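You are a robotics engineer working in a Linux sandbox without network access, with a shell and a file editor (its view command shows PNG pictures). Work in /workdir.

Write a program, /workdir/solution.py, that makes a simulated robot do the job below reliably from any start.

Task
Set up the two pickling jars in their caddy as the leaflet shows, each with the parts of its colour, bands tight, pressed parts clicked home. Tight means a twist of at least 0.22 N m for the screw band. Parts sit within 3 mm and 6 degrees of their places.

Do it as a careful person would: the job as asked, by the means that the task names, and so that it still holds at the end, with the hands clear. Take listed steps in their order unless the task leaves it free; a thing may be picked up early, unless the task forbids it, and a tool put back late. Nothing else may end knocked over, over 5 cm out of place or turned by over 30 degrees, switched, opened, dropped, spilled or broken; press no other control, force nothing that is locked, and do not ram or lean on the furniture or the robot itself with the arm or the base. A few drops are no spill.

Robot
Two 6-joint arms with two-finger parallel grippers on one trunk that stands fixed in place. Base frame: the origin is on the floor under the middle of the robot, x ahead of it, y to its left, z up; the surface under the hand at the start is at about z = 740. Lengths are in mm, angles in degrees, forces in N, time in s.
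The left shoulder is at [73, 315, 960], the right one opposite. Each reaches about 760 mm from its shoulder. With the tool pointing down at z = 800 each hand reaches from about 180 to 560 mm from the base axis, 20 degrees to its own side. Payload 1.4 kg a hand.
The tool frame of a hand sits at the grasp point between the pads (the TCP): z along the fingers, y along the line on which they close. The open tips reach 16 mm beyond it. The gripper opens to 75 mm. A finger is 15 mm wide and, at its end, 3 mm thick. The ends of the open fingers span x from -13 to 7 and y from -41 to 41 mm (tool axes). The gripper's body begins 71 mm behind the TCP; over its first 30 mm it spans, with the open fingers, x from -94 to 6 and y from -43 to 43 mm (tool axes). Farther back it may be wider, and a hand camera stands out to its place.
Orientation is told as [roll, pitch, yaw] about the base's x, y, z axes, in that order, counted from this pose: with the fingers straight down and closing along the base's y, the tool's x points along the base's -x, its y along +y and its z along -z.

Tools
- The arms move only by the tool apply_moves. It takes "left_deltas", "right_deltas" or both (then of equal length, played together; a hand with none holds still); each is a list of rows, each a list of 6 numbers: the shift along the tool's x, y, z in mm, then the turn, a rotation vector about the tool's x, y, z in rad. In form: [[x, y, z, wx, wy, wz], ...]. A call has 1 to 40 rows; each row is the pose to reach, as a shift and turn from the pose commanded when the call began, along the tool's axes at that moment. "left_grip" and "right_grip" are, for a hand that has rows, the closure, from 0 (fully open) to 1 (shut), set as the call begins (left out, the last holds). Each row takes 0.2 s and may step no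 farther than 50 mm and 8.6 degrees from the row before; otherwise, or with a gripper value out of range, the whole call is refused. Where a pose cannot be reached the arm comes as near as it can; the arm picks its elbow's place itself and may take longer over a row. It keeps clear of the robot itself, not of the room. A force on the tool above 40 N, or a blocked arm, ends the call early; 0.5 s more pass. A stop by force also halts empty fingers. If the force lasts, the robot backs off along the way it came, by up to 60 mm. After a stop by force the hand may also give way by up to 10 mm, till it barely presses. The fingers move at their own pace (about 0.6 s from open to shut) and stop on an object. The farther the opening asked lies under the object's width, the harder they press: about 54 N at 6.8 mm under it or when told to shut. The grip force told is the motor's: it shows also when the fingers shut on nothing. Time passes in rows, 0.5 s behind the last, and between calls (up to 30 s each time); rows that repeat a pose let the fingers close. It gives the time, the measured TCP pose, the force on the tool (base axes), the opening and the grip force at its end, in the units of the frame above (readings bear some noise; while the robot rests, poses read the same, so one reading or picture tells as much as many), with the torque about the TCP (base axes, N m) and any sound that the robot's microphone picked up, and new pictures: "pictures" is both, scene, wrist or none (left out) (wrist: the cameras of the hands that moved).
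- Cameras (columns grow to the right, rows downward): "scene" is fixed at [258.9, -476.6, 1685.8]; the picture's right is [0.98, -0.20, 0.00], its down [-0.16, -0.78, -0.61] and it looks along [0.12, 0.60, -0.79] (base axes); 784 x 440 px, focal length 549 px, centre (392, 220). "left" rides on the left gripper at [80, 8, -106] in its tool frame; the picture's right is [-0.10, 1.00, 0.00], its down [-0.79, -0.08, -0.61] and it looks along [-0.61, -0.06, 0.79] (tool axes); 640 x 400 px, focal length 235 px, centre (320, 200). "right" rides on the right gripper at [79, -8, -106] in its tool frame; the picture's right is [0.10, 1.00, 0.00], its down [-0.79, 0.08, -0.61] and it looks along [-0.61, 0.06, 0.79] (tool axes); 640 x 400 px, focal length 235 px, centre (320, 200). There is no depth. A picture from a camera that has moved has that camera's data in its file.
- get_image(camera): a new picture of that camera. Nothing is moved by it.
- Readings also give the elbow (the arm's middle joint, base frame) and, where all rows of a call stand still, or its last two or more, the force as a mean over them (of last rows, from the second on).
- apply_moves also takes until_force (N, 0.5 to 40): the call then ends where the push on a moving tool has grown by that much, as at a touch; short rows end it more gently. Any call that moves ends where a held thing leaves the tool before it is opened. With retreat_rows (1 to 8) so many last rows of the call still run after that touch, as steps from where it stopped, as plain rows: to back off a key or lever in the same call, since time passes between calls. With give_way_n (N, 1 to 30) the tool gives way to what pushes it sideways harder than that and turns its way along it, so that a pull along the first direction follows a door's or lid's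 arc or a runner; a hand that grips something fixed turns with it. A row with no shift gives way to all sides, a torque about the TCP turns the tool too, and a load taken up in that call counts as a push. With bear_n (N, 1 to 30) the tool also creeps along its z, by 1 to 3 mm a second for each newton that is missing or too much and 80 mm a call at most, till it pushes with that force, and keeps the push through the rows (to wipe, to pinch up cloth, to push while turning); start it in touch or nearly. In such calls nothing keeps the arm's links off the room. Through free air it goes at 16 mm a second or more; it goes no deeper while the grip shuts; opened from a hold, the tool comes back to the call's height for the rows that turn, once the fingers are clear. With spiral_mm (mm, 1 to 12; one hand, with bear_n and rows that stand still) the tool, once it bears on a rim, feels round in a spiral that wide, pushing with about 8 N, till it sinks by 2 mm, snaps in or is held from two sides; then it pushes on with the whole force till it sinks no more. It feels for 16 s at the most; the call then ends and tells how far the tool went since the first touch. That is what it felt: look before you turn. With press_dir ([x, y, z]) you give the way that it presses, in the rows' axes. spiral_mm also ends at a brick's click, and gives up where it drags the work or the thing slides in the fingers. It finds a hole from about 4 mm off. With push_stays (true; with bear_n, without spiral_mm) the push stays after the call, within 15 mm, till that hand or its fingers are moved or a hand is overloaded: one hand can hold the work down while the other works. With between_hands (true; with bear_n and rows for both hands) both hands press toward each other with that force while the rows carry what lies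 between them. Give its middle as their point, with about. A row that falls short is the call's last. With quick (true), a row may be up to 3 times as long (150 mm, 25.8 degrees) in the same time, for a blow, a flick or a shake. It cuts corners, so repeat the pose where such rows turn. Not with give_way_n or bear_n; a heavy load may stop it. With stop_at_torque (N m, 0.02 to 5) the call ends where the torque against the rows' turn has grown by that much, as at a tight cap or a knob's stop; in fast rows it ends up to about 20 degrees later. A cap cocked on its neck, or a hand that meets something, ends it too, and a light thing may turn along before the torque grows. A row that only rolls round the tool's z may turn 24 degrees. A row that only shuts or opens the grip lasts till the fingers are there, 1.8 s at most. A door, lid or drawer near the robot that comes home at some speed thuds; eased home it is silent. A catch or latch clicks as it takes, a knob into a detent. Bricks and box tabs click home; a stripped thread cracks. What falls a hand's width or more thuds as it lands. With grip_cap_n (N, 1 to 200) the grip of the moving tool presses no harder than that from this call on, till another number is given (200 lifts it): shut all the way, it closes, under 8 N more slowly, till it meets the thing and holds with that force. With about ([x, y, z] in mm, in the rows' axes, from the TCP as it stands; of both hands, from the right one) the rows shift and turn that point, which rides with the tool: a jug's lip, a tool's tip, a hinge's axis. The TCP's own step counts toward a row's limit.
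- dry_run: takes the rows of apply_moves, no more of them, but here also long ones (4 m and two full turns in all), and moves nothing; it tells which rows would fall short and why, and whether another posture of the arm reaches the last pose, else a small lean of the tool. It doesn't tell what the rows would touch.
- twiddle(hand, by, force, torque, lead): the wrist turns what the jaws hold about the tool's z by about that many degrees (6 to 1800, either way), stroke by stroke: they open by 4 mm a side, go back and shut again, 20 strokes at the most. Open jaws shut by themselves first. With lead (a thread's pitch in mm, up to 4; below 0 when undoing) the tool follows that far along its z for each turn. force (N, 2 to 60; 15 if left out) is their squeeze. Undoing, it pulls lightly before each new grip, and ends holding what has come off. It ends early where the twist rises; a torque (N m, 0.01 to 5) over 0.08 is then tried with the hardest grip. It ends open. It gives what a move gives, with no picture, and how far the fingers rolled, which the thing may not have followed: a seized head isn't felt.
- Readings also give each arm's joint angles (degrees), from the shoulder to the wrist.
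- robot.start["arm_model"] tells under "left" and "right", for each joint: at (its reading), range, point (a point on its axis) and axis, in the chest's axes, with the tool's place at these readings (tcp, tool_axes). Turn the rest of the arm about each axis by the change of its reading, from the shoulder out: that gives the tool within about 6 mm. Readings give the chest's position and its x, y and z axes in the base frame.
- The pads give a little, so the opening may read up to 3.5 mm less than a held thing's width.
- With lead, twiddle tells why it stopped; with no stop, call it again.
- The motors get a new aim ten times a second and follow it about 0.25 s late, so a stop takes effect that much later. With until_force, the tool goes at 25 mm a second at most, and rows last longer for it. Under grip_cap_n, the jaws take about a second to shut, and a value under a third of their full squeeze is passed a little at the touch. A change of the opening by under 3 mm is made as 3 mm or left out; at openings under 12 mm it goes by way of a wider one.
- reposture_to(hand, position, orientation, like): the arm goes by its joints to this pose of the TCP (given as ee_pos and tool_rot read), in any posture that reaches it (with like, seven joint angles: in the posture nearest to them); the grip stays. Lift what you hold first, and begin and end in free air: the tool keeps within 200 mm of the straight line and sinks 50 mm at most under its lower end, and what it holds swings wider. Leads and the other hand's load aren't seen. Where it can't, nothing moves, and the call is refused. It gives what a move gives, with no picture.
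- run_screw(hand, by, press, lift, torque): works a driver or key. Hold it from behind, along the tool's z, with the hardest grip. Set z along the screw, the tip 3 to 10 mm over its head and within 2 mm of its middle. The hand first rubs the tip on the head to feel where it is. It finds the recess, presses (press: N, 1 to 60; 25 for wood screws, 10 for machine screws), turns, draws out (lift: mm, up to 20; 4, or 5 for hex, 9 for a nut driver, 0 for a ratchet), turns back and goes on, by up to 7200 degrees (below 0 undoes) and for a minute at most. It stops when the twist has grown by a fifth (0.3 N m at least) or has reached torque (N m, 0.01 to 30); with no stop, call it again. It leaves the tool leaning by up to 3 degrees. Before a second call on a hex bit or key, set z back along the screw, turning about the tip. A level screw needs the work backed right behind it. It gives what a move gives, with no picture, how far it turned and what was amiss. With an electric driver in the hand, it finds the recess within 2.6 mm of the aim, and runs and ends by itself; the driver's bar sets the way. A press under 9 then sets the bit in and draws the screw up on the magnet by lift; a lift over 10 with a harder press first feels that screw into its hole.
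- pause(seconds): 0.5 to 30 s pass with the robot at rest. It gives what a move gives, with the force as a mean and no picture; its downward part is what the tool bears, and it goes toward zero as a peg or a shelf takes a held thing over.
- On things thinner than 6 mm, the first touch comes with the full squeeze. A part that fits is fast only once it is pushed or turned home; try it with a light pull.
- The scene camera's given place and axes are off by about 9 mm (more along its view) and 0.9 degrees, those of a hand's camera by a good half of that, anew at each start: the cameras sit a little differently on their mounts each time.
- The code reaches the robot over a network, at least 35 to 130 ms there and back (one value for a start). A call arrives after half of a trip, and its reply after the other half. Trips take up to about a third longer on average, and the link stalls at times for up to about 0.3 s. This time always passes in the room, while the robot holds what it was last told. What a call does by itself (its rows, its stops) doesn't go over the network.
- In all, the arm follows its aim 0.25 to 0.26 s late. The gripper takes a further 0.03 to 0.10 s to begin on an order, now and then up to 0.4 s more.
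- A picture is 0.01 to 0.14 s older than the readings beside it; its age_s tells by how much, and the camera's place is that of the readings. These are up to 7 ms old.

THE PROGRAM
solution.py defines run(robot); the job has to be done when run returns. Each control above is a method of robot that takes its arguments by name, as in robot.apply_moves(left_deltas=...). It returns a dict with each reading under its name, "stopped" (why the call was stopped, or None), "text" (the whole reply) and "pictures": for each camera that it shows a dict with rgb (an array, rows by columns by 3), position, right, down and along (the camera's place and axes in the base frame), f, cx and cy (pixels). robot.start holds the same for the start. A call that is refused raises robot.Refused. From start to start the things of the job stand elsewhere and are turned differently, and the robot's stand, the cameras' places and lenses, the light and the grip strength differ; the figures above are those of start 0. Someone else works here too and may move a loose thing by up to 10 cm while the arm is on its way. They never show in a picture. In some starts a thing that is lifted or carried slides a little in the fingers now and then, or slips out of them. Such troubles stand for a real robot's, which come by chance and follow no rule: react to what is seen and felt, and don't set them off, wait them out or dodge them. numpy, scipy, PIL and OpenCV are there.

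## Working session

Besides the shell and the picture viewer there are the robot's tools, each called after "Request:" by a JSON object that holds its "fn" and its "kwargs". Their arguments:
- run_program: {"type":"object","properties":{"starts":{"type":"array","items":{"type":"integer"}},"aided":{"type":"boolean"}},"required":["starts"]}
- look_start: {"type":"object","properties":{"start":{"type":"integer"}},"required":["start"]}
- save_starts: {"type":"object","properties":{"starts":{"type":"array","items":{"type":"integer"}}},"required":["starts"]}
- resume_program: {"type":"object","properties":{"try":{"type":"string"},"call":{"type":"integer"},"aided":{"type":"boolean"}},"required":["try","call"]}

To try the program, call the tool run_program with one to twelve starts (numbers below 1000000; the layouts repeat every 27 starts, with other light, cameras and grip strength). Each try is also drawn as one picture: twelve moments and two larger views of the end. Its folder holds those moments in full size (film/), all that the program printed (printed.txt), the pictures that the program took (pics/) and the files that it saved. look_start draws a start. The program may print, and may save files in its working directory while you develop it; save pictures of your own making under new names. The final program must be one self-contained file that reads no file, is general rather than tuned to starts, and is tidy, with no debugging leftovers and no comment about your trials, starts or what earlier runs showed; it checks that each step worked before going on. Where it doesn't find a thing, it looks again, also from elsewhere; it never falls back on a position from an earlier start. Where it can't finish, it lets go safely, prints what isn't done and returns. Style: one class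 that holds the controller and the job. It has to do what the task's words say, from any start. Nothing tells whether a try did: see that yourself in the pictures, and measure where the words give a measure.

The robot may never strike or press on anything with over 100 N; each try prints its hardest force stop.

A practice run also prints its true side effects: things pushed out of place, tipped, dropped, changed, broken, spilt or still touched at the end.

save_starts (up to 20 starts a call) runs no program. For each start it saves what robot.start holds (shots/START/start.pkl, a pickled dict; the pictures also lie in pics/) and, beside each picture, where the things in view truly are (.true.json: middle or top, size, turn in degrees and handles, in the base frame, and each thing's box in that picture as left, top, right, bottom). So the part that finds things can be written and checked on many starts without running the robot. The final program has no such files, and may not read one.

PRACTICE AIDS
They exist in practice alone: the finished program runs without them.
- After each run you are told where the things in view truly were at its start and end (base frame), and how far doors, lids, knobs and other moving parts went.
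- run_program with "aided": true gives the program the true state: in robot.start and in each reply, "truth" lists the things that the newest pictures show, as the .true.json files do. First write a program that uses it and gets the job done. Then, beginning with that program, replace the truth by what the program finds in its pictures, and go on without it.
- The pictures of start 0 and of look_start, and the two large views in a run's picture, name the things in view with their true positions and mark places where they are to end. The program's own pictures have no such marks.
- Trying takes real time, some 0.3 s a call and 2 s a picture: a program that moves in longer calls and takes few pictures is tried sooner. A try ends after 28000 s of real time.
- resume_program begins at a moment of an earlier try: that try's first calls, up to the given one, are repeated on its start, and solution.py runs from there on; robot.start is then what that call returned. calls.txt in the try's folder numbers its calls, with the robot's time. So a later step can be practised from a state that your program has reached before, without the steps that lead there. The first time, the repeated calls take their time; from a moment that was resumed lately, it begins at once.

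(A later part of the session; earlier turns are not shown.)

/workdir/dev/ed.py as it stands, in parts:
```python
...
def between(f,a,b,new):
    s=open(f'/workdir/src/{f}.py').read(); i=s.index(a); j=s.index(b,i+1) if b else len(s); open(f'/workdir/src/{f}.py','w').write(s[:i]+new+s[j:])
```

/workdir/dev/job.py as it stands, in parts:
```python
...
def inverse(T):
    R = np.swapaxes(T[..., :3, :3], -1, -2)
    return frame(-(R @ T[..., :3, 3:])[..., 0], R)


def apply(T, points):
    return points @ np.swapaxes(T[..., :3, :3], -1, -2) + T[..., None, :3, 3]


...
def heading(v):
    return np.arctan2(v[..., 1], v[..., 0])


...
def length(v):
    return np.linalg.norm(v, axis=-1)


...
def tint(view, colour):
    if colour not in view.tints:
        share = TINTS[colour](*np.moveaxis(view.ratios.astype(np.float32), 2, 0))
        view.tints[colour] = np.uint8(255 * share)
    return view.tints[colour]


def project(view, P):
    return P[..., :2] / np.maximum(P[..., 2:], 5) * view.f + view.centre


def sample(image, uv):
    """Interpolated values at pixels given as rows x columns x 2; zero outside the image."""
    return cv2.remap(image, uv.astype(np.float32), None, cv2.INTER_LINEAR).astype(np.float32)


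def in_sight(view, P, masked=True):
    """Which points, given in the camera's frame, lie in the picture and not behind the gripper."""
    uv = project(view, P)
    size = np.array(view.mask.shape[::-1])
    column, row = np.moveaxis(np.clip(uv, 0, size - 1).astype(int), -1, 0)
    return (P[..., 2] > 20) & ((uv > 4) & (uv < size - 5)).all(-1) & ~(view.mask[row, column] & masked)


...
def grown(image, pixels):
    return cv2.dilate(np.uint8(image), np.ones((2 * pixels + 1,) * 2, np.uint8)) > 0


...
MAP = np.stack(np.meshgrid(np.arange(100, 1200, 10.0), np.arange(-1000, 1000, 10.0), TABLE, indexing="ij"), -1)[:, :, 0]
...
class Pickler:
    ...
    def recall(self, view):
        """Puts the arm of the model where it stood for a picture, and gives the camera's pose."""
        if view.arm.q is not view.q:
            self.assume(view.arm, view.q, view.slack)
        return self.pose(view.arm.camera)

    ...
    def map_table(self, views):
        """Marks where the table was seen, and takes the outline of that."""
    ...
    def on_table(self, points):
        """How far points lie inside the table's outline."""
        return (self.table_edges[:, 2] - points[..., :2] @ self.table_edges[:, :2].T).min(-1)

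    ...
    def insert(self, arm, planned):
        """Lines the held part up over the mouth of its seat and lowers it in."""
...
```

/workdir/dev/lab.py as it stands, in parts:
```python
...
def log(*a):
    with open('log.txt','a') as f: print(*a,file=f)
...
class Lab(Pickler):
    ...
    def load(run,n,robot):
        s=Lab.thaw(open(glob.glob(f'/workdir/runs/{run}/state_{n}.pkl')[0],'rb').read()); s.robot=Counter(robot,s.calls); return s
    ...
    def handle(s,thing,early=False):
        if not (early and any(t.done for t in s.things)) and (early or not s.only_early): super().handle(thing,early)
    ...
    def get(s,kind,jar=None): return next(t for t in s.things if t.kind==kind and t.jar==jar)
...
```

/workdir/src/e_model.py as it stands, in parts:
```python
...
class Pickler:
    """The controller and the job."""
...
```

View /workdir/v/a.png

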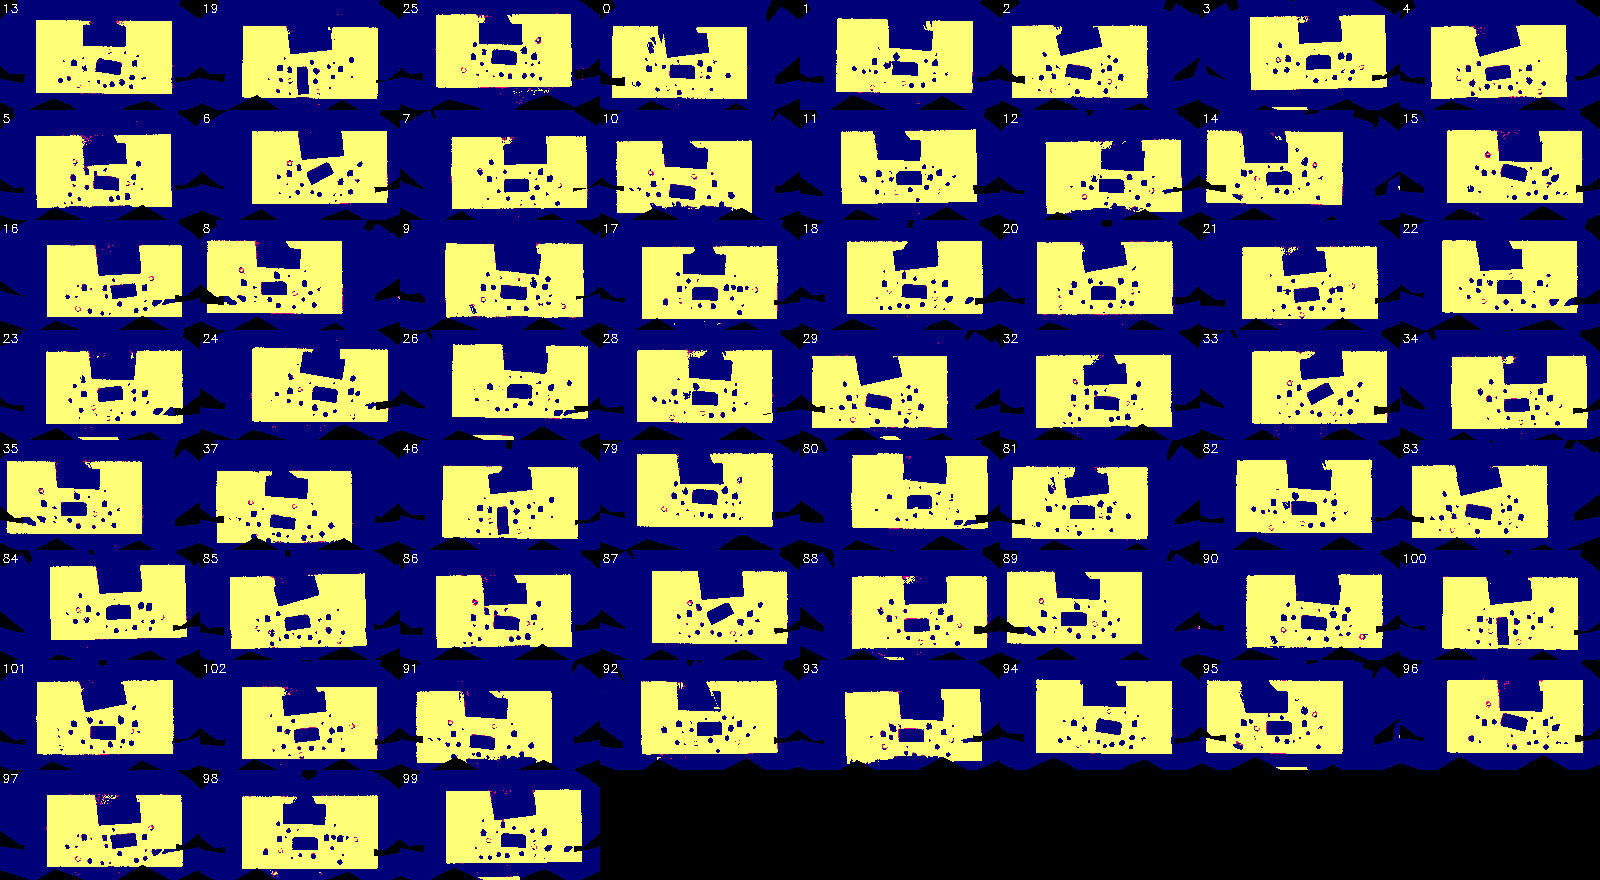

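```bash
cd /workdir/runs/041_start101; awk '/== o.jar/{f=1} f{print} /== p.weight|== o.weight/{if(f) exit}' log.txt | cut -c1-260 | head -90; ls film; sed -n 45,80p calls.txt | cut -c1-200
```

```text
== o.jar at call 30 t 62.7 real 43032
  inspect [ 585. -208.  782.]
   look 32:
 plan o.jar right cost 6.7 [ 577. -225.  846.] yaw 84 lean -28 -> seat [452.  31. 858.] yaw -31 lean -30 (0.1s)
   look 38: o.jar(295,0.97,0.70)
    glide 39 miss [-1.94  0.58 -4.13] 0.9 F [-0.8 -1.1  0.5]
  settle [38-39] 3 10  F [-0.8 -1.1  0.5] Mz 0.02 w 66.0
    glide 40 miss [-0.52  0.63 -4.72] 0.9 F [ 3.4 -0.6  0.5]
   look 41: o.jar(337,0.94,0.73)
    glide 42 miss [-1.34  1.36 -3.42] 0.7 F [ 3.8 -0.5 -0.4]
    glide 43 miss [-2.23  0.52 -3.68] 0.6 F [ 0.7  0.4 -1.2]
    glide 44 miss [-0.37  0.47  0.88] 0.1 F [-2.7  0.3  0.3]
  settle [41-44] 1.0 0.9 6  F [-2.7  0.3  0.3] Mz 0.01 w 66.0
  close_on [41-46]  F [-2.3  0.6 -0.3] Mz 0.0 w 49.4
    glide 47 miss [ 8.98 -0.55  1.72] 2.2 F [-1.3  0.4 -4.2]
   look 48: o.jar(331,0.96,0.68) p.weight!(36,0.48,0.34) .tamper!(76,0.53,0.09) .block!(15,0.11,0.36)
 plan o.jar right cost 3.7 held -> seat [456.  33. 859.] yaw -31 lean -30 (0.0s)
   [49] stopped in row 13 (right hand): the arm was blocked; the commanded pose is now the measured one
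MISHAP [49] o.jar: stopped in row 13 (right hand): the arm was blocked; the commanded pose is now the measured one ['g', 'insert', 'travel', 'follow', 'send']
    glide 54 miss [15.73  1.59 21.07] 6.5 F [-27.4  -5.2   1.4]
  recover [49-54]  F [-27.4  -5.2   1.4] Mz -0.04 w 49.4
== o.jar at call 54 t 139.7 real 43100
 plan o.jar right cost 6.7 held -> seat [456.  33. 859.] yaw -31 lean -30 (0.0s)
   look 57: o.jar(331,0.96,0.71) .tamper!(36,0.18,0.17) off [  2.7 -13.9  28.7] tilt 4.2
    glide 58 miss [ 4.63 -3.37 -6.17] 3.3 F [-2.5 -0.9 -4.6]
    glide 59 miss [ 5.57 -3.27 -3.89] 3.6 F [-1.7 -0.9 -4.7]
    glide 60 miss [ 4.9  -3.28 -3.09] 3.5 F [-2.7 -3.  -4.3]
    glide 61 miss [ 5.05 -1.64 -2.43] 3.6 F [-1.6 -1.2 -3.3]
  settle [57-61] 2 4 off [  0.1 -11.4  30.9] tilt 3.5 F [-1.6 -1.2 -3.3] Mz 0.06 w 49.4
    glide 62 miss [ 4.99 -2.82 -4.3 ] 3.6 F [-0.5 -1.4 -3. ]
    glide 63 miss [ 5.34 -2.83 -2.69] 3.4 F [-3.4 -2.5 -3.7]
    glide 64 miss [ 4.57 -2.5  -4.42] 3.4 F [-2.  -1.3 -4.5]
    glide 65 miss [ 5.71 -1.98 -2.89] 3.7 F [-2.  -2.4 -4.5]
  settle [61-65] 0.7 1.5 off [ -0.1 -12.3  25. ] tilt 3.6 F [-2.  -2.4 -4.5] Mz -0.03 w 49.4
   look 66: o.jar(329,0.95,0.64) off [  0.7 -12.3  27.7] tilt 4.5
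    glide 67 miss [ 5.96 -3.09 -2.94] 3.3 F [-3.1 -2.7 -4.7]
    glide 68 miss [ 5.26 -3.38 -4.58] 3.5 F [-2.2 -3.1 -3.8]
    glide 69 miss [ 6.18 -1.74 -2.59] 3.7 F [-1.9 -0.3 -3.6]
    glide 70 miss [ 4.83 -2.3  -3.88] 3.5 F [-2.9 -2.8 -4.7]
  settle [66-70] 0.7 1.5 off [ -1.1 -11.1  24. ] tilt 3.4 F [-2.9 -2.8 -4.7] Mz 0.05 w 49.4
   look 71: o.jar(333,0.93,0.68) off [ -0.5 -10.6  24.4] tilt 4.0
    glide 72 miss [ 6.52 -2.24 -2.17] 3.7 F [-1.7 -1.9 -3.7]
    glide 73 miss [ 6.48 -2.89 -4.17] 3.5 F [-2.  -2.3 -4.6]
    glide 74 miss [ 4.99 -2.83 -3.82] 3.3 F [-2.3 -1.7 -3.5]
    glide 75 miss [ 5.66 -1.51 -3.27] 3.3 F [-1.5 -1.9 -4.7]
  settle [71-75] 0.7 1.5 off [  0.4 -11.4  24.5] tilt 3.2 F [-1.5 -1.9 -4.7] Mz 0.05 w 49.4
   look 76: o.jar(333,0.93,0.69) off [  0.1 -11.1  24.4] tilt 3.4
    glide 77 miss [ 4.2  -2.66 -4.98] 3.3 F [-3.3 -2.1 -4.4]
   [78] stopped in row 2 (right hand): the force on the tool passed its limit at 40 N (the readings are from after the stop); the commanded pose is now the measured one
MISHAP [78] o.jar: stopped in row 2 (right hand): the force on the tool passed its limit at 40 N (the readings are from after the stop); the commanded pose is now the measured one ['g', 'insert', 'line_up', 'g', 'settle', 'glide', 'glide', 'follow', 'send']
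    glide 83 miss [0.69 0.74 0.6 ] 0.3 F [-0.5 -1.  -3.5]
  recover [78-83] off [  2.7 -11.2  45.9] tilt 3.4 F [-0.5 -1.  -3.5] Mz -0.03 w 49.4
== o.jar at call 83 t 192.1 real 43175
 plan o.jar right cost 6.1 held -> RELAY [ 379. -538.  845.] yaw -61 lean -25 (8.8s)
   look 86: o.jar(332,0.83,0.64)
    glide 87 miss [ 0.87 -2.16  3.56] 0.6 F [ 0.7 -0.3 -2.9]
    glide 88 miss [ 0.62 -0.9   1.29] 0.4 F [-1.1 -0.8 -1.1]
  settle [86-88] 3 3  F [-1.1 -0.8 -1.1] Mz 0.01 w 49.4
    glide 89 miss [ 0.54 -0.95  7.4 ] 0.5 F [-1.3  0.3  1.5]
    glide 90 miss [ 0.51 -0.85  7.14] 0.4 F [-1.7 -1.2  2.3]
  settle [88-90] 3 1.5 2  F [-1.7 -1.2  2.3] Mz 0.04 w 49.4
  bear [90-92] 1  F [ 0.2 -0.7  1.2] Mz -0.01 w 49.4
    glide 95 miss [-0.14  0.62 -2.49] 0.5 F [ 1.7 -1.  -1.3]
   look 96: o.jar(314,0.84,0.79)
  set_down [83-96]  F [ 1.7 -1.  -1.3] Mz 0.01 w 66.5
== o.jar at call 96 t 222.2 real 43231
 plan o.jar right cost 0.6 [ 375. -539.  857.] yaw -18 lean -22 -> seat [452.  28. 858.] yaw 14 lean -20 (0.1s)
    glide 98 miss [-0.68  0.65 -1.47] 0.0 F [ 0.3 -0.3 -0.6]
   look 100: o.lid!(17,1.00,0.33) p.band!(117,0.96,0.21)
  settle [100-100] 3 10  F [-0.4  1.4 -0.1] Mz -0.03 w 66.5
    glide 101 miss [ 0.6  -0.77  0.92] 0.6 F [-0.3  0.   1. ]
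   look 102: o.jar(316,0.87,0.74)
    glide 103 miss [ 0.64  0.07 -0.19] 0.1 F [0.3 0.6 1.3]
  settle [102-103] 1.0 0.9 6  F [0.3 0.6 1.3] Mz 0.02 w 66.5
  close_on [102-105]  F [-0.2  0.5  2. ] Mz 0.0 w 48.1
    glide 106 miss [ 0.14  0.8  -3.05] 0.2 F [ 0.3  0.1 -4.8]
   look 107: o.jar(318,0.92,0.73)
 plan o.jar right cost 0.3 held -> seat [452.  28. 858.] yaw 14 lean -20 (0.0s)
   look 110: o.jar(318,0.80,0.67) off [ 3.2  1.2 38.5] tilt 0.7
    glide 111 miss [-0.84 -0.92 -4.87] 0.7 F [ 1.9  2.1 -3.2]
    glide 112 miss [-0.9  -1.26 -4.86] 0.7 F [ 0.2 -0.4 -3.4]
    glide 113 miss [1.29 0.67 0.63] 0.4 F [ 1.5  1.1 -3.6]
    glide 114 miss [-0.34 -1.18  0.28] 0.3 F [-2.1 -2.2 -3.5]
  settle [110-114] 2 4 off [-1.5  0.5 33.3] tilt 0.2 F [-2.1 -2.2 -3.5] Mz -0.03 w 48.1
    glide 115 miss [0.4  0.68 0.69] 0.2 F [ 1.2  0.1 -4.3]
    glide 116 miss [-0.03  0.28  0.61] 0.1 F [ 0.1  0.7 -3.5]
  settle [114-116] 0.7 1.5 off [ 0.4 -0.1 28.1] tilt 0.1 F [ 0.1  0.7 -3.5] Mz 0.03 w 48.1
   look 117: o.jar(317,0.81,0.70) off [ 0.9 -1.  28.4] tilt 0.3
    glide 118 miss [-0.53 -0.42 -1.82] 0.1 F [ 0.7 -0.4 -3.4]
    glide 119 miss [-0.39  0.05  4.07] 0.1 F [-1.3 -1.8 -4. ]
00_0s.png
01_42s.png
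02_117s.png
03_178s.png
04_260s.png
05_404s.png
06_619s.png
07_855s.png
08_1113s.png
09_1304s.png
10_1528s.png
11_1710s.png
45 127.6 s apply_moves
46 128.6 s apply_moves
47 130.6 s apply_moves
48 130.6 s get_image
49 134.3 s apply_moves
50 135.1 s reposture_to
51 136.2 s apply_moves
52 137.0 s apply_moves
53 137.9 s apply_moves
54 139.7 s apply_moves
55 148.9 s apply_moves
56 152.7 s apply_moves
57 152.7 s get_image
58 154.9 s apply_moves
59 156.7 s apply_moves
60 158.6 s apply_moves
61 160.4 s apply_moves
62 162.2 s apply_moves
63 164.2 s apply_moves
64 165.9 s apply_moves
65 167.7 s apply_moves
66 167.7 s get_image
67 171.0 s apply_moves
68 172.8 s apply_moves
69 174.5 s apply_moves
70 176.3 s apply_moves
71 176.3 s get_image
72 178.4 s apply_moves
73 180.2 s apply_moves
74 182.0 s apply_moves
75 183.8 s apply_moves
76 183.8 s get_image
77 186.0 s apply_moves
78 186.9 s apply_moves
79 187.7 s reposture_to
80 188.8 s apply_moves
```

```bash
cd /workdir; cat > solution.py <<'E'
import sys; sys.path.insert(0,'/workdir/dev')
from lab import *
Lab.verbose=2
class Stop(Exception): pass
def run(robot):
    s=Lab.load('041_start101',30,robot)
    take=s.take
    def t(rep):
        take(rep); a=s.arms[1]
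        log('     q',s.robot.n,np.degrees(a.q).round(1),'cmd before',np.degrees(a.command).round(1),rep['right_joint angles'],rep['right_ee_pos'],rep['right_tool_rot'],rep['right_ft_force'],rep['right_moment'],rep['right_elbow'])
        if s.robot.n>60: raise Stop
    Lab.take=lambda self,rep: t(rep)
    take=lambda rep: Pickler.take(s,rep)
    send=Pickler.send
    def snd(self,arm,commands,*a,**k):
        c=np.degrees(np.array(commands))
        if s.robot.n>=47: log('     send',*[x.round(1) for x in c[::max(1,len(c)//14)]],c[-1].round(1),len(c))
        return send(self,arm,commands,*a,**k)
    Lab.send=snd
    try: s.handle(s.get('jar','orange'))
    except Stop: pass
E
```

```text
(no output)
```

Request:
{"fn": "resume_program", "kwargs": {"try": "041_start101", "call": 30}}

```text
start 101: the program ran to its end; ended at 128 s after 31 calls; force stops 0; side effects: kraut orange jar is still touched; picture: runs/042_start101/film.png
truly, at the start (base frame, mm): jar caddy middle [463.0, -40.0, 757.0], turned 89.0 degrees; cabbage jar middle [586.0, 92.0, 791.0], turned -51.0 degrees; pickle weight middle [333.0, 80.0, 754.0], turned 164.0 degrees; purple jar lid middle [478.0, 280.0, 749.0], turned 75.0 degrees; float bell middle [506.0, 402.0, 755.0], turned -169.0 degrees; carrot jar middle [583.0, -212.0, 791.0], turned -155.0 degrees; pickle weight middle [573.0, -15.0, 754.0], turned -47.0 degrees; orange jar lid middle [369.0, -314.0, 749.0], turned -64.0 degrees; float bell middle [330.0, -211.0, 755.0], turned -62.0 degrees; wooden tamper middle [352.0, -107.0, 803.0], turned -75.0 degrees; screw band middle [326.0, 371.0, 747.0], turned 79.0 degrees; purple grommet middle [281.0, -44.0, 748.0], turned -35.0 degrees; purple airlock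 middle [440.0, 389.0, 756.0], turned 171.0 degrees; purple dust cap middle [385.0, 161.0, 747.0], turned -102.0 degrees; screw band middle [479.0, -317.0, 747.0], turned 74.0 degrees; orange grommet middle [480.0, -385.0, 748.0], turned -63.0 degrees
truly, at the end (base frame, mm): jar caddy middle [463.0, -40.0, 757.0], turned 89.0 degrees; cabbage jar middle [586.0, 92.0, 791.0], turned -51.0 degrees; pickle weight middle [333.0, 80.0, 754.0], turned 164.0 degrees; carrot jar middle [464.0, 29.0, 826.0], turned 88.0 degrees; pickle weight middle [573.0, -15.0, 754.0], turned -47.0 degrees; orange jar lid middle [369.0, -314.0, 749.0], turned -64.0 degrees; float bell middle [330.0, -211.0, 755.0], turned -62.0 degrees; wooden tamper middle [352.0, -107.0, 803.0], turned -75.0 degrees; screw band middle [326.0, 371.0, 747.0], turned 79.0 degrees; purple grommet middle [281.0, -44.0, 748.0], turned -35.0 degrees; purple airlock middle [440.0, 389.0, 756.0], turned 171.0 degrees; purple dust cap middle [385.0, 161.0, 747.0], turned -102.0 degrees; screw band middle [479.0, -317.0, 747.0], turned 74.0 degrees; orange grommet middle [480.0, -385.0, 748.0], turned -63.0 degrees; orange airlock middle [700.0, -333.0, 756.0], turned -34.0 degrees; orange dust cap middle [388.0, -235.0, 747.0], turned 169.0 degrees
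```

```bash
cd /workdir/runs/042_start101; awk '/q 46/{f=1} f{print}' log.txt | cut -c1-900
```

```text
     q 46 [  3.   59.6 -46.8 -22.7  32.6  77.9] cmd before [  2.8  59.  -45.5 -23.5  32.7  77.9] [3.0, 59.6, 0.0, 43.2, 67.3, 57.4, -77.9] [587.8, -218.9, 862.3] [-3.8, -33.7, 84.9] [1.5, 0.8, 0.0] [0.01, 0.03, 0.03] [307.1, -287.0, 1094.1]
    glide 46 miss [2.15 0.07 7.48] 0.8 F [1.5 0.8 0. ]
     q 47 [  3.1  59.9 -45.2 -23.6  32.6  77.8] cmd before [  2.9  59.8 -46.4 -23.   32.6  78. ] [3.1, 59.9, 0.0, 44.8, 66.4, 57.4, -77.8] [584.6, -218.5, 852.5] [-2.7, -33.5, 84.4] [-2.6, -0.3, -0.2] [-0.01, 0.04, 0.0] [308.1, -287.0, 1091.9]
    glide 47 miss [-1.64  0.05 -2.14] 0.3 F [-2.6 -0.3 -0.2]
  settle [41-47] 1.0 0.9 6  F [-2.6 -0.3 -0.2] Mz 0.0 w 66.0
     send [  2.9  60.3 -45.6 -23.4  32.6  78. ] [  2.9  60.3 -45.6 -23.4  32.6  78. ] 1
     q 48 [  3.   60.  -45.5 -23.5  32.6  77.8] cmd before [  2.9  60.3 -45.6 -23.4  32.6  78. ] [3.0, 60.0, 0.0, 44.5, 66.5, 57.4, -77.8] [585.3, -218.7, 852.6] [-2.8, -33.5, 84.3] [-0.1, 0.2, 0.4] [-0.09, 0.03, 0.01] [308.1, -287.0, 1091.9]
     send [  2.9  60.3 -45.6 -23.4  32.6  78. ] [  2.9  60.3 -45.6 -23.4  32.6  78. ] [  2.9  60.3 -45.6 -23.4  32.6  78. ] 2
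     q 49 [  3.   60.  -45.5 -23.5  32.6  77.8] cmd before [  2.9  60.3 -45.6 -23.4  32.6  78. ] [3.0, 60.0, 0.0, 44.5, 66.5, 57.4, -77.8] [585.3, -218.7, 852.6] [-2.8, -33.5, 84.3] [-0.8, 0.6, 0.8] [-0.09, 0.08, -0.01] [308.1, -287.0, 1091.9]
  close_on [41-49]  F [-0.6  0.2  0.4] Mz -0.01 w 49.4
     send [  2.9  60.3 -47.4 -22.8  32.6  78. ] [  2.9  60.3 -49.1 -21.3  32.6  78. ] [  2.9  60.3 -51.5 -19.1  32.6  78. ] [  2.9  60.5 -54.  -17.1  32.6  78. ] [  2.9  60.9 -56.5 -15.2  32.6  78. ] [  2.9  61.3 -58.2 -14.   32.6  78. ] [  2.9  61.5 -59.  -13.4  32.6  78. ] [  2.9  61.5 -59.  -13.4  32.6  78. ] 7
     q 50 [  3.   61.8 -57.6 -14.2  31.9  77.8] cmd before [  2.9  60.3 -45.6 -23.4  32.6  78. ] [3.0, 61.8, 0.0, 32.4, 75.8, 58.1, -77.8] [590.1, -220.6, 890.4] [-4.1, -33.0, 84.9] [-5.2, 0.1, -4.7] [0.05, -0.08, 0.02] [311.9, -286.9, 1085.1]
    glide 50 miss [ 3.39 -1.48  2.72] 1.2 F [-5.2  0.1 -4.7]
   look 51: o.jar(333,0.97,0.66) .tamper!(76,0.48,0.09)
 plan o.jar right cost 3.0 held -> seat [452.  31. 856.] yaw -31 lean -30 (0.0s)
     send [  2.9  61.6 -59.6 -13.4  32.6  78. ] [  3.5  63.  -69.1  -5.8  32.   76.1] [  6.7  62.  -68.   -6.5  27.6  64.3] [  9.9  61.3 -67.2  -7.   23.2  52.4] [ 13.   60.6 -66.5  -7.4  18.8  40.6] [ 16.2  60.1 -65.9  -7.8  14.4  28.7] [ 19.3  59.5 -65.2  -8.2   9.9  16.8] [ 22.5  59.  -64.6  -8.6   5.5   5. ] [ 25.7  58.5 -64.   -8.9   1.1  -6.9] [ 28.8  58.  -63.3  -9.3  -3.3 -18.7] [ 32.   57.5 -62.7  -9.6  -7.7 -30.6] [ 35.1  57.  -62.1 -10.  -12.1 -42.4] [ 38.3  56.5 -61.5 -10.3 -16.5 -54.3] [ 41.5  56.  -60.8 -10.7 -20.9 -66.2] [ 44.6  55.5 -60.2 -11.1 -25.3 -78. ] [ 44.7  52.3 -48.5 -19.5 -25.4 -78.2] [ 44.7  51.5 -45.5 -21.6 -25.4 -78.2] 63
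     q 52 [ 31.   59.3 -62.  -15.1  -6.  -27.3] cmd before [  2.9  61.5 -59.  -13.4  32.6  78. ] [31.0, 59.3, 0.0, 28.0, 74.9, 96.0, 27.3] [508.7, -26.9, 923.9] [3.2, -18.4, 2.2] [-1.1, -1.4, -5.4] [0.17, -0.23, 0.01] [271.9, -172.9, 1094.9]
     q 53 [ 44.5  53.7 -45.1 -21.  -24.1 -78.1] cmd before [ 31.2  57.6 -62.9  -9.5  -6.6 -27.6] [44.5, 53.7, 0.0, 44.9, 69.0, 114.1, 78.1] [455.9, 49.3, 899.0] [8.1, -25.7, -38.1] [3.2, 3.8, -3.5] [0.02, 0.03, 0.04] [225.9, -137.0, 1115.9]
   look 54: o.jar(335,0.94,0.72) off [ 5.8  4.1 34.7] tilt 1.7
     send [ 44.8  51.2 -44.3 -22.5 -26.1 -78.3] [ 44.8  50.9 -43.1 -23.2 -27.  -78.3] [ 44.8  50.9 -43.1 -23.2 -27.  -78.3] 2
     q 55 [ 44.7  52.8 -41.9 -23.1 -25.7 -78.2] cmd before [ 44.7  51.5 -45.5 -21.6 -25.4 -78.2] [44.7, 52.8, 0.0, 48.1, 66.9, 115.7, 78.2] [456.5, 45.0, 893.0] [7.7, -27.3, -38.2] [3.9, 2.1, -3.1] [0.08, 0.03, -0.01] [224.0, -138.1, 1119.1]
    glide 55 miss [-0.63 -0.52 -3.51] 0.3 F [ 3.9  2.1 -3.1]
  settle [54-55] 2 4 off [-0.7  1.  29.5] tilt 0.3 F [ 3.9  2.1 -3.1] Mz -0.01 w 49.4
     send [ 44.9  50.8 -41.5 -24.7 -27.1 -78.3] [ 44.9  50.8 -41.5 -24.7 -27.1 -78.3] 1
     q 56 [ 44.7  52.9 -40.9 -24.4 -25.7 -78.2] cmd before [ 44.8  50.9 -43.1 -23.2 -27.  -78.3] [44.7, 52.9, 0.0, 49.1, 65.6, 115.7, 78.2] [457.4, 46.1, 887.8] [7.9, -27.3, -38.3] [2.2, 1.7, -3.2] [0.02, 0.03, 0.0] [224.0, -138.1, 1119.1]
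    glide 56 miss [ 0.46  0.54 -3.01] 0.1 F [ 2.2  1.7 -3.2]
     send [ 44.9  50.6 -41.9 -24.1 -27.1 -78.3] [ 44.9  50.6 -41.9 -24.1 -27.1 -78.3] 1
     q 57 [ 44.7  52.7 -40.7 -24.3 -25.7 -78.2] cmd before [ 44.9  50.8 -41.5 -24.7 -27.1 -78.3] [44.7, 52.7, 0.0, 49.3, 65.7, 115.7, 78.2] [456.6, 45.4, 888.4] [7.8, -27.3, -38.2] [1.5, 0.2, -3.5] [0.03, -0.01, -0.01] [223.9, -137.8, 1120.1]
    glide 57 miss [-0.32 -0.19 -2.56] 0.2 F [ 1.5  0.2 -3.5]
     send [ 44.9  50.6 -42.3 -24.  -27.2 -78.3] [ 44.9  50.6 -42.3 -24.  -27.2 -78.3] 1
     q 58 [ 44.6  52.6 -41.1 -23.9 -25.7 -78.2] cmd before [ 44.9  50.6 -41.9 -24.1 -27.1 -78.3] [44.7, 52.6, 0.0, 48.9, 66.2, 115.7, 78.2] [456.9, 45.2, 891.3] [7.9, -27.3, -38.3] [0.0, -0.6, -3.9] [0.03, 0.05, 0.01] [223.2, -138.1, 1119.9]
    glide 58 miss [ 0.07 -0.09  0.8 ] 0.1 F [ 0.  -0.6 -3.9]
  settle [55-58] 0.7 1.5 off [ 0.1 -0.  28.3] tilt 0.1 F [ 0.  -0.6 -3.9] Mz 0.01 w 49.4
   look 59: o.jar(335,0.89,0.67) off [-0.6  0.9 26.5] tilt 0.3
     send [ 44.9  50.3 -41.4 -24.8 -27.3 -78.2] [ 44.9  50.3 -41.4 -24.8 -27.3 -78.2] 1
     q 60 [ 44.7  52.7 -41.2 -23.8 -25.7 -78.2] cmd before [ 44.9  50.6 -42.3 -24.  -27.2 -78.3] [44.7, 52.7, 0.0, 48.8, 66.2, 115.7, 78.2] [456.9, 45.5, 891.5] [8.0, -27.3, -38.3] [0.9, 1.0, -4.0] [0.03, 0.01, -0.03] [223.2, -138.1, 1119.9]
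    glide 60 miss [-0.28 -0.02 -0.67] 0.3 F [ 0.9  1.  -4. ]
     send [ 44.9  50.2 -41.1 -25.  -27.4 -78.1] [ 44.9  50.2 -41.1 -25.  -27.4 -78.1] 1
     q 61 [ 44.8  52.6 -40.8 -24.5 -26.1 -78.2] cmd before [ 44.9  50.3 -41.4 -24.8 -27.3 -78.2] [44.8, 52.6, 0.0, 49.2, 65.5, 116.1, 78.2] [457.9, 46.3, 890.9] [8.3, -27.7, -38.4] [2.2, 2.0, -2.9] [0.03, 0.02, 0.0] [223.1, -138.2, 1120.9]
```

```bash
cd /workdir/dev; cat ed.py; cat > e1.py <<'E'
from ed import *
between('e_model','    def map_table(self, views):','    def on_table(self, points):','''    def map_table(self, views):
        """Marks where the table was seen, and takes the rectangle round the largest patch of that."""
        for view in views:
            P = apply(inverse(self.recall(view)), MAP)
            green = sample(tint(view, "table"), project(view, P)) > 200
            self.table |= green & in_sight(view, P) & (length(P) < 1000)
        solid_part = cv2.morphologyEx(np.uint8(self.table), cv2.MORPH_OPEN, np.ones((7, 7), np.uint8))
        _, labels, boxes, _ = cv2.connectedComponentsWithStats(np.uint8(grown(solid_part, 7)))
        if len(boxes) > 1:
            cells = np.float32(MAP[solid_part * labels == 1 + boxes[1:, 4].argmax()][:, :2])
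            box = cv2.boxPoints(cv2.minAreaRect(cells)).astype(float)
            middles = (box + np.roll(box, 1, axis=0)) / 2
            normals = (middles - box.mean(0)) / length(middles - box.mean(0))[:, None]
            self.table_edges = np.c_[normals, (normals * middles).sum(1)]

''')
E
python - <<'E'
import pickle,numpy as np,cv2,sys
sys.path.insert(0,'/workdir/dev')
from job import *
out=pickle.load(open('/workdir/v/tb.pkl','rb'))
def rect(table,k,g):
    solid_part = cv2.morphologyEx(np.uint8(table), cv2.MORPH_OPEN, np.ones((k, k), np.uint8),borderValue=0,borderType=cv2.BORDER_CONSTANT)
    _, labels, boxes, _ = cv2.connectedComponentsWithStats(np.uint8(grown(solid_part, g)))
    cells = np.float32(MAP[solid_part * labels == 1 + boxes[1:, 4].argmax()][:, :2])
    box = cv2.boxPoints(cv2.minAreaRect(cells)).astype(float)
    middles = (box + np.roll(box, 1, axis=0)) / 2
    normals = (middles - box.mean(0)) / length(middles - box.mean(0))[:, None]
    e=np.c_[normals, (normals * middles).sum(1)]
    e=e[np.argsort((heading(normals)+.7)%(2*np.pi))]
    return f"near {-e[2,2]:.0f} size {e[0,2]+e[2,2]:.0f} {e[1,2]+e[3,2]:.0f} ang {np.degrees(heading(e[0])):.1f}"
for run,(a,b,seen) in out.items(): print(run,'|',rect(a>0,5,7),'|',rect(a>0,5,1))
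E
```

```text
def sub(f,a,b,n=1):
    s=open(f'/workdir/src/{f}.py').read(); assert s.count(a)>=1,(f,a); assert n==0 or s.count(a)==n,(f,a,s.count(a)); open(f'/workdir/src/{f}.py','w').write(s.replace(a,b))
def between(f,a,b,new):
    s=open(f'/workdir/src/{f}.py').read(); i=s.index(a); j=s.index(b,i+1) if b else len(s); open(f'/workdir/src/{f}.py','w').write(s[:i]+new+s[j:])
024_start13 | near 260 size 730 1350 ang 0.0 | near 260 size 730 1350 ang 0.0
024_start19 | near 213 size 716 1354 ang -0.7 | near 213 size 716 1354 ang -0.7
024_start25 | near 320 size 730 1350 ang 0.0 | near 320 size 730 1350 ang 0.0
025_start0 | near 210 size 715 1346 ang -0.6 | near 210 size 715 1346 ang -0.6
025_start1 | near 270 size 730 1360 ang 0.0 | near 270 size 730 1360 ang 0.0
025_start2 | near 220 size 720 1350 ang 0.0 | near 220 size 720 1350 ang 0.0
025_start3 | near 301 size 732 1359 ang 0.8 | near 301 size 732 1359 ang 0.8
025_start4 | near 217 size 720 1357 ang 0.8 | near 217 size 720 1357 ang 0.8
025_start5 | near 223 size 721 1350 ang 0.5 | near 223 size 721 1350 ang 0.5
025_start6 | near 260 size 720 1350 ang 0.0 | near 260 size 720 1350 ang 0.0
025_start7 | near 210 size 715 1353 ang 0.6 | near 210 size 715 1353 ang 0.6
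026_start10 | near 170 size 710 1350 ang 0.0 | near 170 size 710 1350 ang 0.0
026_start11 | near 262 size 723 1354 ang 0.7 | near 262 size 723 1354 ang 0.7
026_start12 | near 167 size 716 1354 ang 0.9 | near 167 size 716 1354 ang 0.9
026_start14 | near 252 size 726 1360 ang -0.8 | near 252 size 726 1360 ang -0.8
026_start15 | near 270 size 720 1350 ang 0.0 | near 270 size 720 1350 ang 0.0
026_start16 | near 230 size 710 1340 ang 0.0 | near 230 size 710 1340 ang 0.0
026_start8 | near 260 size 720 1350 ang 0.0 | near 260 size 720 1350 ang 0.0
026_start9 | near 220 size 740 1380 ang 0.0 | near 220 size 740 1380 ang 0.0
027_start17 | near 210 size 720 1350 ang 0.0 | near 210 size 720 1350 ang 0.0
027_start18 | near 260 size 720 1350 ang 0.0 | near 260 size 720 1350 ang 0.0
027_start20 | near 250 size 720 1350 ang 0.0 | near 250 size 720 1350 ang 0.0
027_start21 | near 210 size 720 1350 ang 0.0 | near 210 size 720 1350 ang 0.0
027_start22 | near 270 size 720 1340 ang 0.0 | near 270 size 720 1340 ang 0.0
027_start23 | near 260 size 720 1360 ang 0.0 | near 260 size 720 1360 ang 0.0
027_start24 | near 280 size 730 1350 ang 0.0 | near 280 size 730 1350 ang 0.0
027_start26 | near 318 size 732 1356 ang -0.7 | near 320 size 730 1350 ang 0.0
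028_start28 | near 270 size 720 1350 ang 0.0 | near 270 size 720 1350 ang 0.0
028_start29 | near 220 size 710 1340 ang 0.0 | near 220 size 710 1340 ang 0.0
028_start32 | near 220 size 720 1350 ang 0.0 | near 220 size 720 1350 ang 0.0
028_start33 | near 260 size 720 1340 ang 0.0 | near 260 size 720 1340 ang 0.0
028_start34 | near 210 size 719 1359 ang 0.7 | near 210 size 715 1359 ang 0.6
028_start35 | near 260 size 720 1340 ang 0.0 | near 260 size 720 1340 ang 0.0
028_start37 | near 170 size 710 1350 ang 0.0 | near 170 size 710 1350 ang 0.0
028_start46 | near 210 size 720 1350 ang 0.0 | near 210 size 720 1350 ang 0.0
039_start79 | near 330 size 730 1350 ang 0.0 | near 330 size 730 1350 ang 0.0
039_start80 | near 310 size 750 1360 ang 0.0 | near 310 size 750 1360 ang 0.0
039_start81 | near 210 size 710 1350 ang 0.0 | near 210 size 710 1350 ang 0.0
039_start82 | near 270 size 720 1350 ang 0.0 | near 270 size 720 1350 ang 0.0
039_start83 | near 220 size 720 1350 ang 0.0 | near 220 size 720 1350 ang 0.0
039_start84 | near 301 size 734 1358 ang 0.7 | near 301 size 734 1358 ang 0.7
039_start85 | near 219 size 726 1358 ang 1.2 | near 219 size 726 1358 ang 1.2
039_start86 | near 224 size 720 1350 ang 0.5 | near 224 size 720 1350 ang 0.5
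039_start87 | near 260 size 720 1350 ang 0.0 | near 260 size 720 1350 ang 0.0
039_start88 | near 210 size 720 1340 ang 0.0 | near 210 size 720 1340 ang 0.0
039_start89 | near 260 size 710 1340 ang 0.0 | near 260 size 710 1340 ang 0.0
039_start90 | near 220 size 730 1360 ang 0.0 | near 220 size 730 1360 ang 0.0
041_start100 | near 200 size 720 1350 ang 0.0 | near 200 size 720 1350 ang 0.0
041_start101 | near 250 size 734 1364 ang 0.8 | near 250 size 734 1364 ang 0.8
041_start102 | near 210 size 710 1350 ang 0.0 | near 210 size 710 1350 ang 0.0
041_start91 | near 170 size 710 1350 ang 0.0 | near 170 size 710 1350 ang 0.0
041_start92 | near 250 size 730 1360 ang 0.0 | near 250 size 730 1360 ang 0.0
041_start93 | near 176 size 717 1355 ang 1.0 | near 176 size 717 1355 ang 1.0
041_start94 | near 260 size 730 1350 ang 0.0 | near 260 size 730 1350 ang 0.0
041_start95 | near 260 size 730 1360 ang 0.0 | near 260 size 730 1360 ang 0.0
041_start96 | near 270 size 720 1350 ang 0.0 | near 270 size 720 1350 ang 0.0
041_start97 | near 230 size 710 1350 ang 0.0 | near 230 size 710 1350 ang 0.0
041_start98 | near 210 size 720 1350 ang 0.0 | near 210 size 720 1350 ang 0.0
041_start99 | near 270 size 730 1350 ang 0.0 | near 270 size 730 1350 ang 0.0
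```

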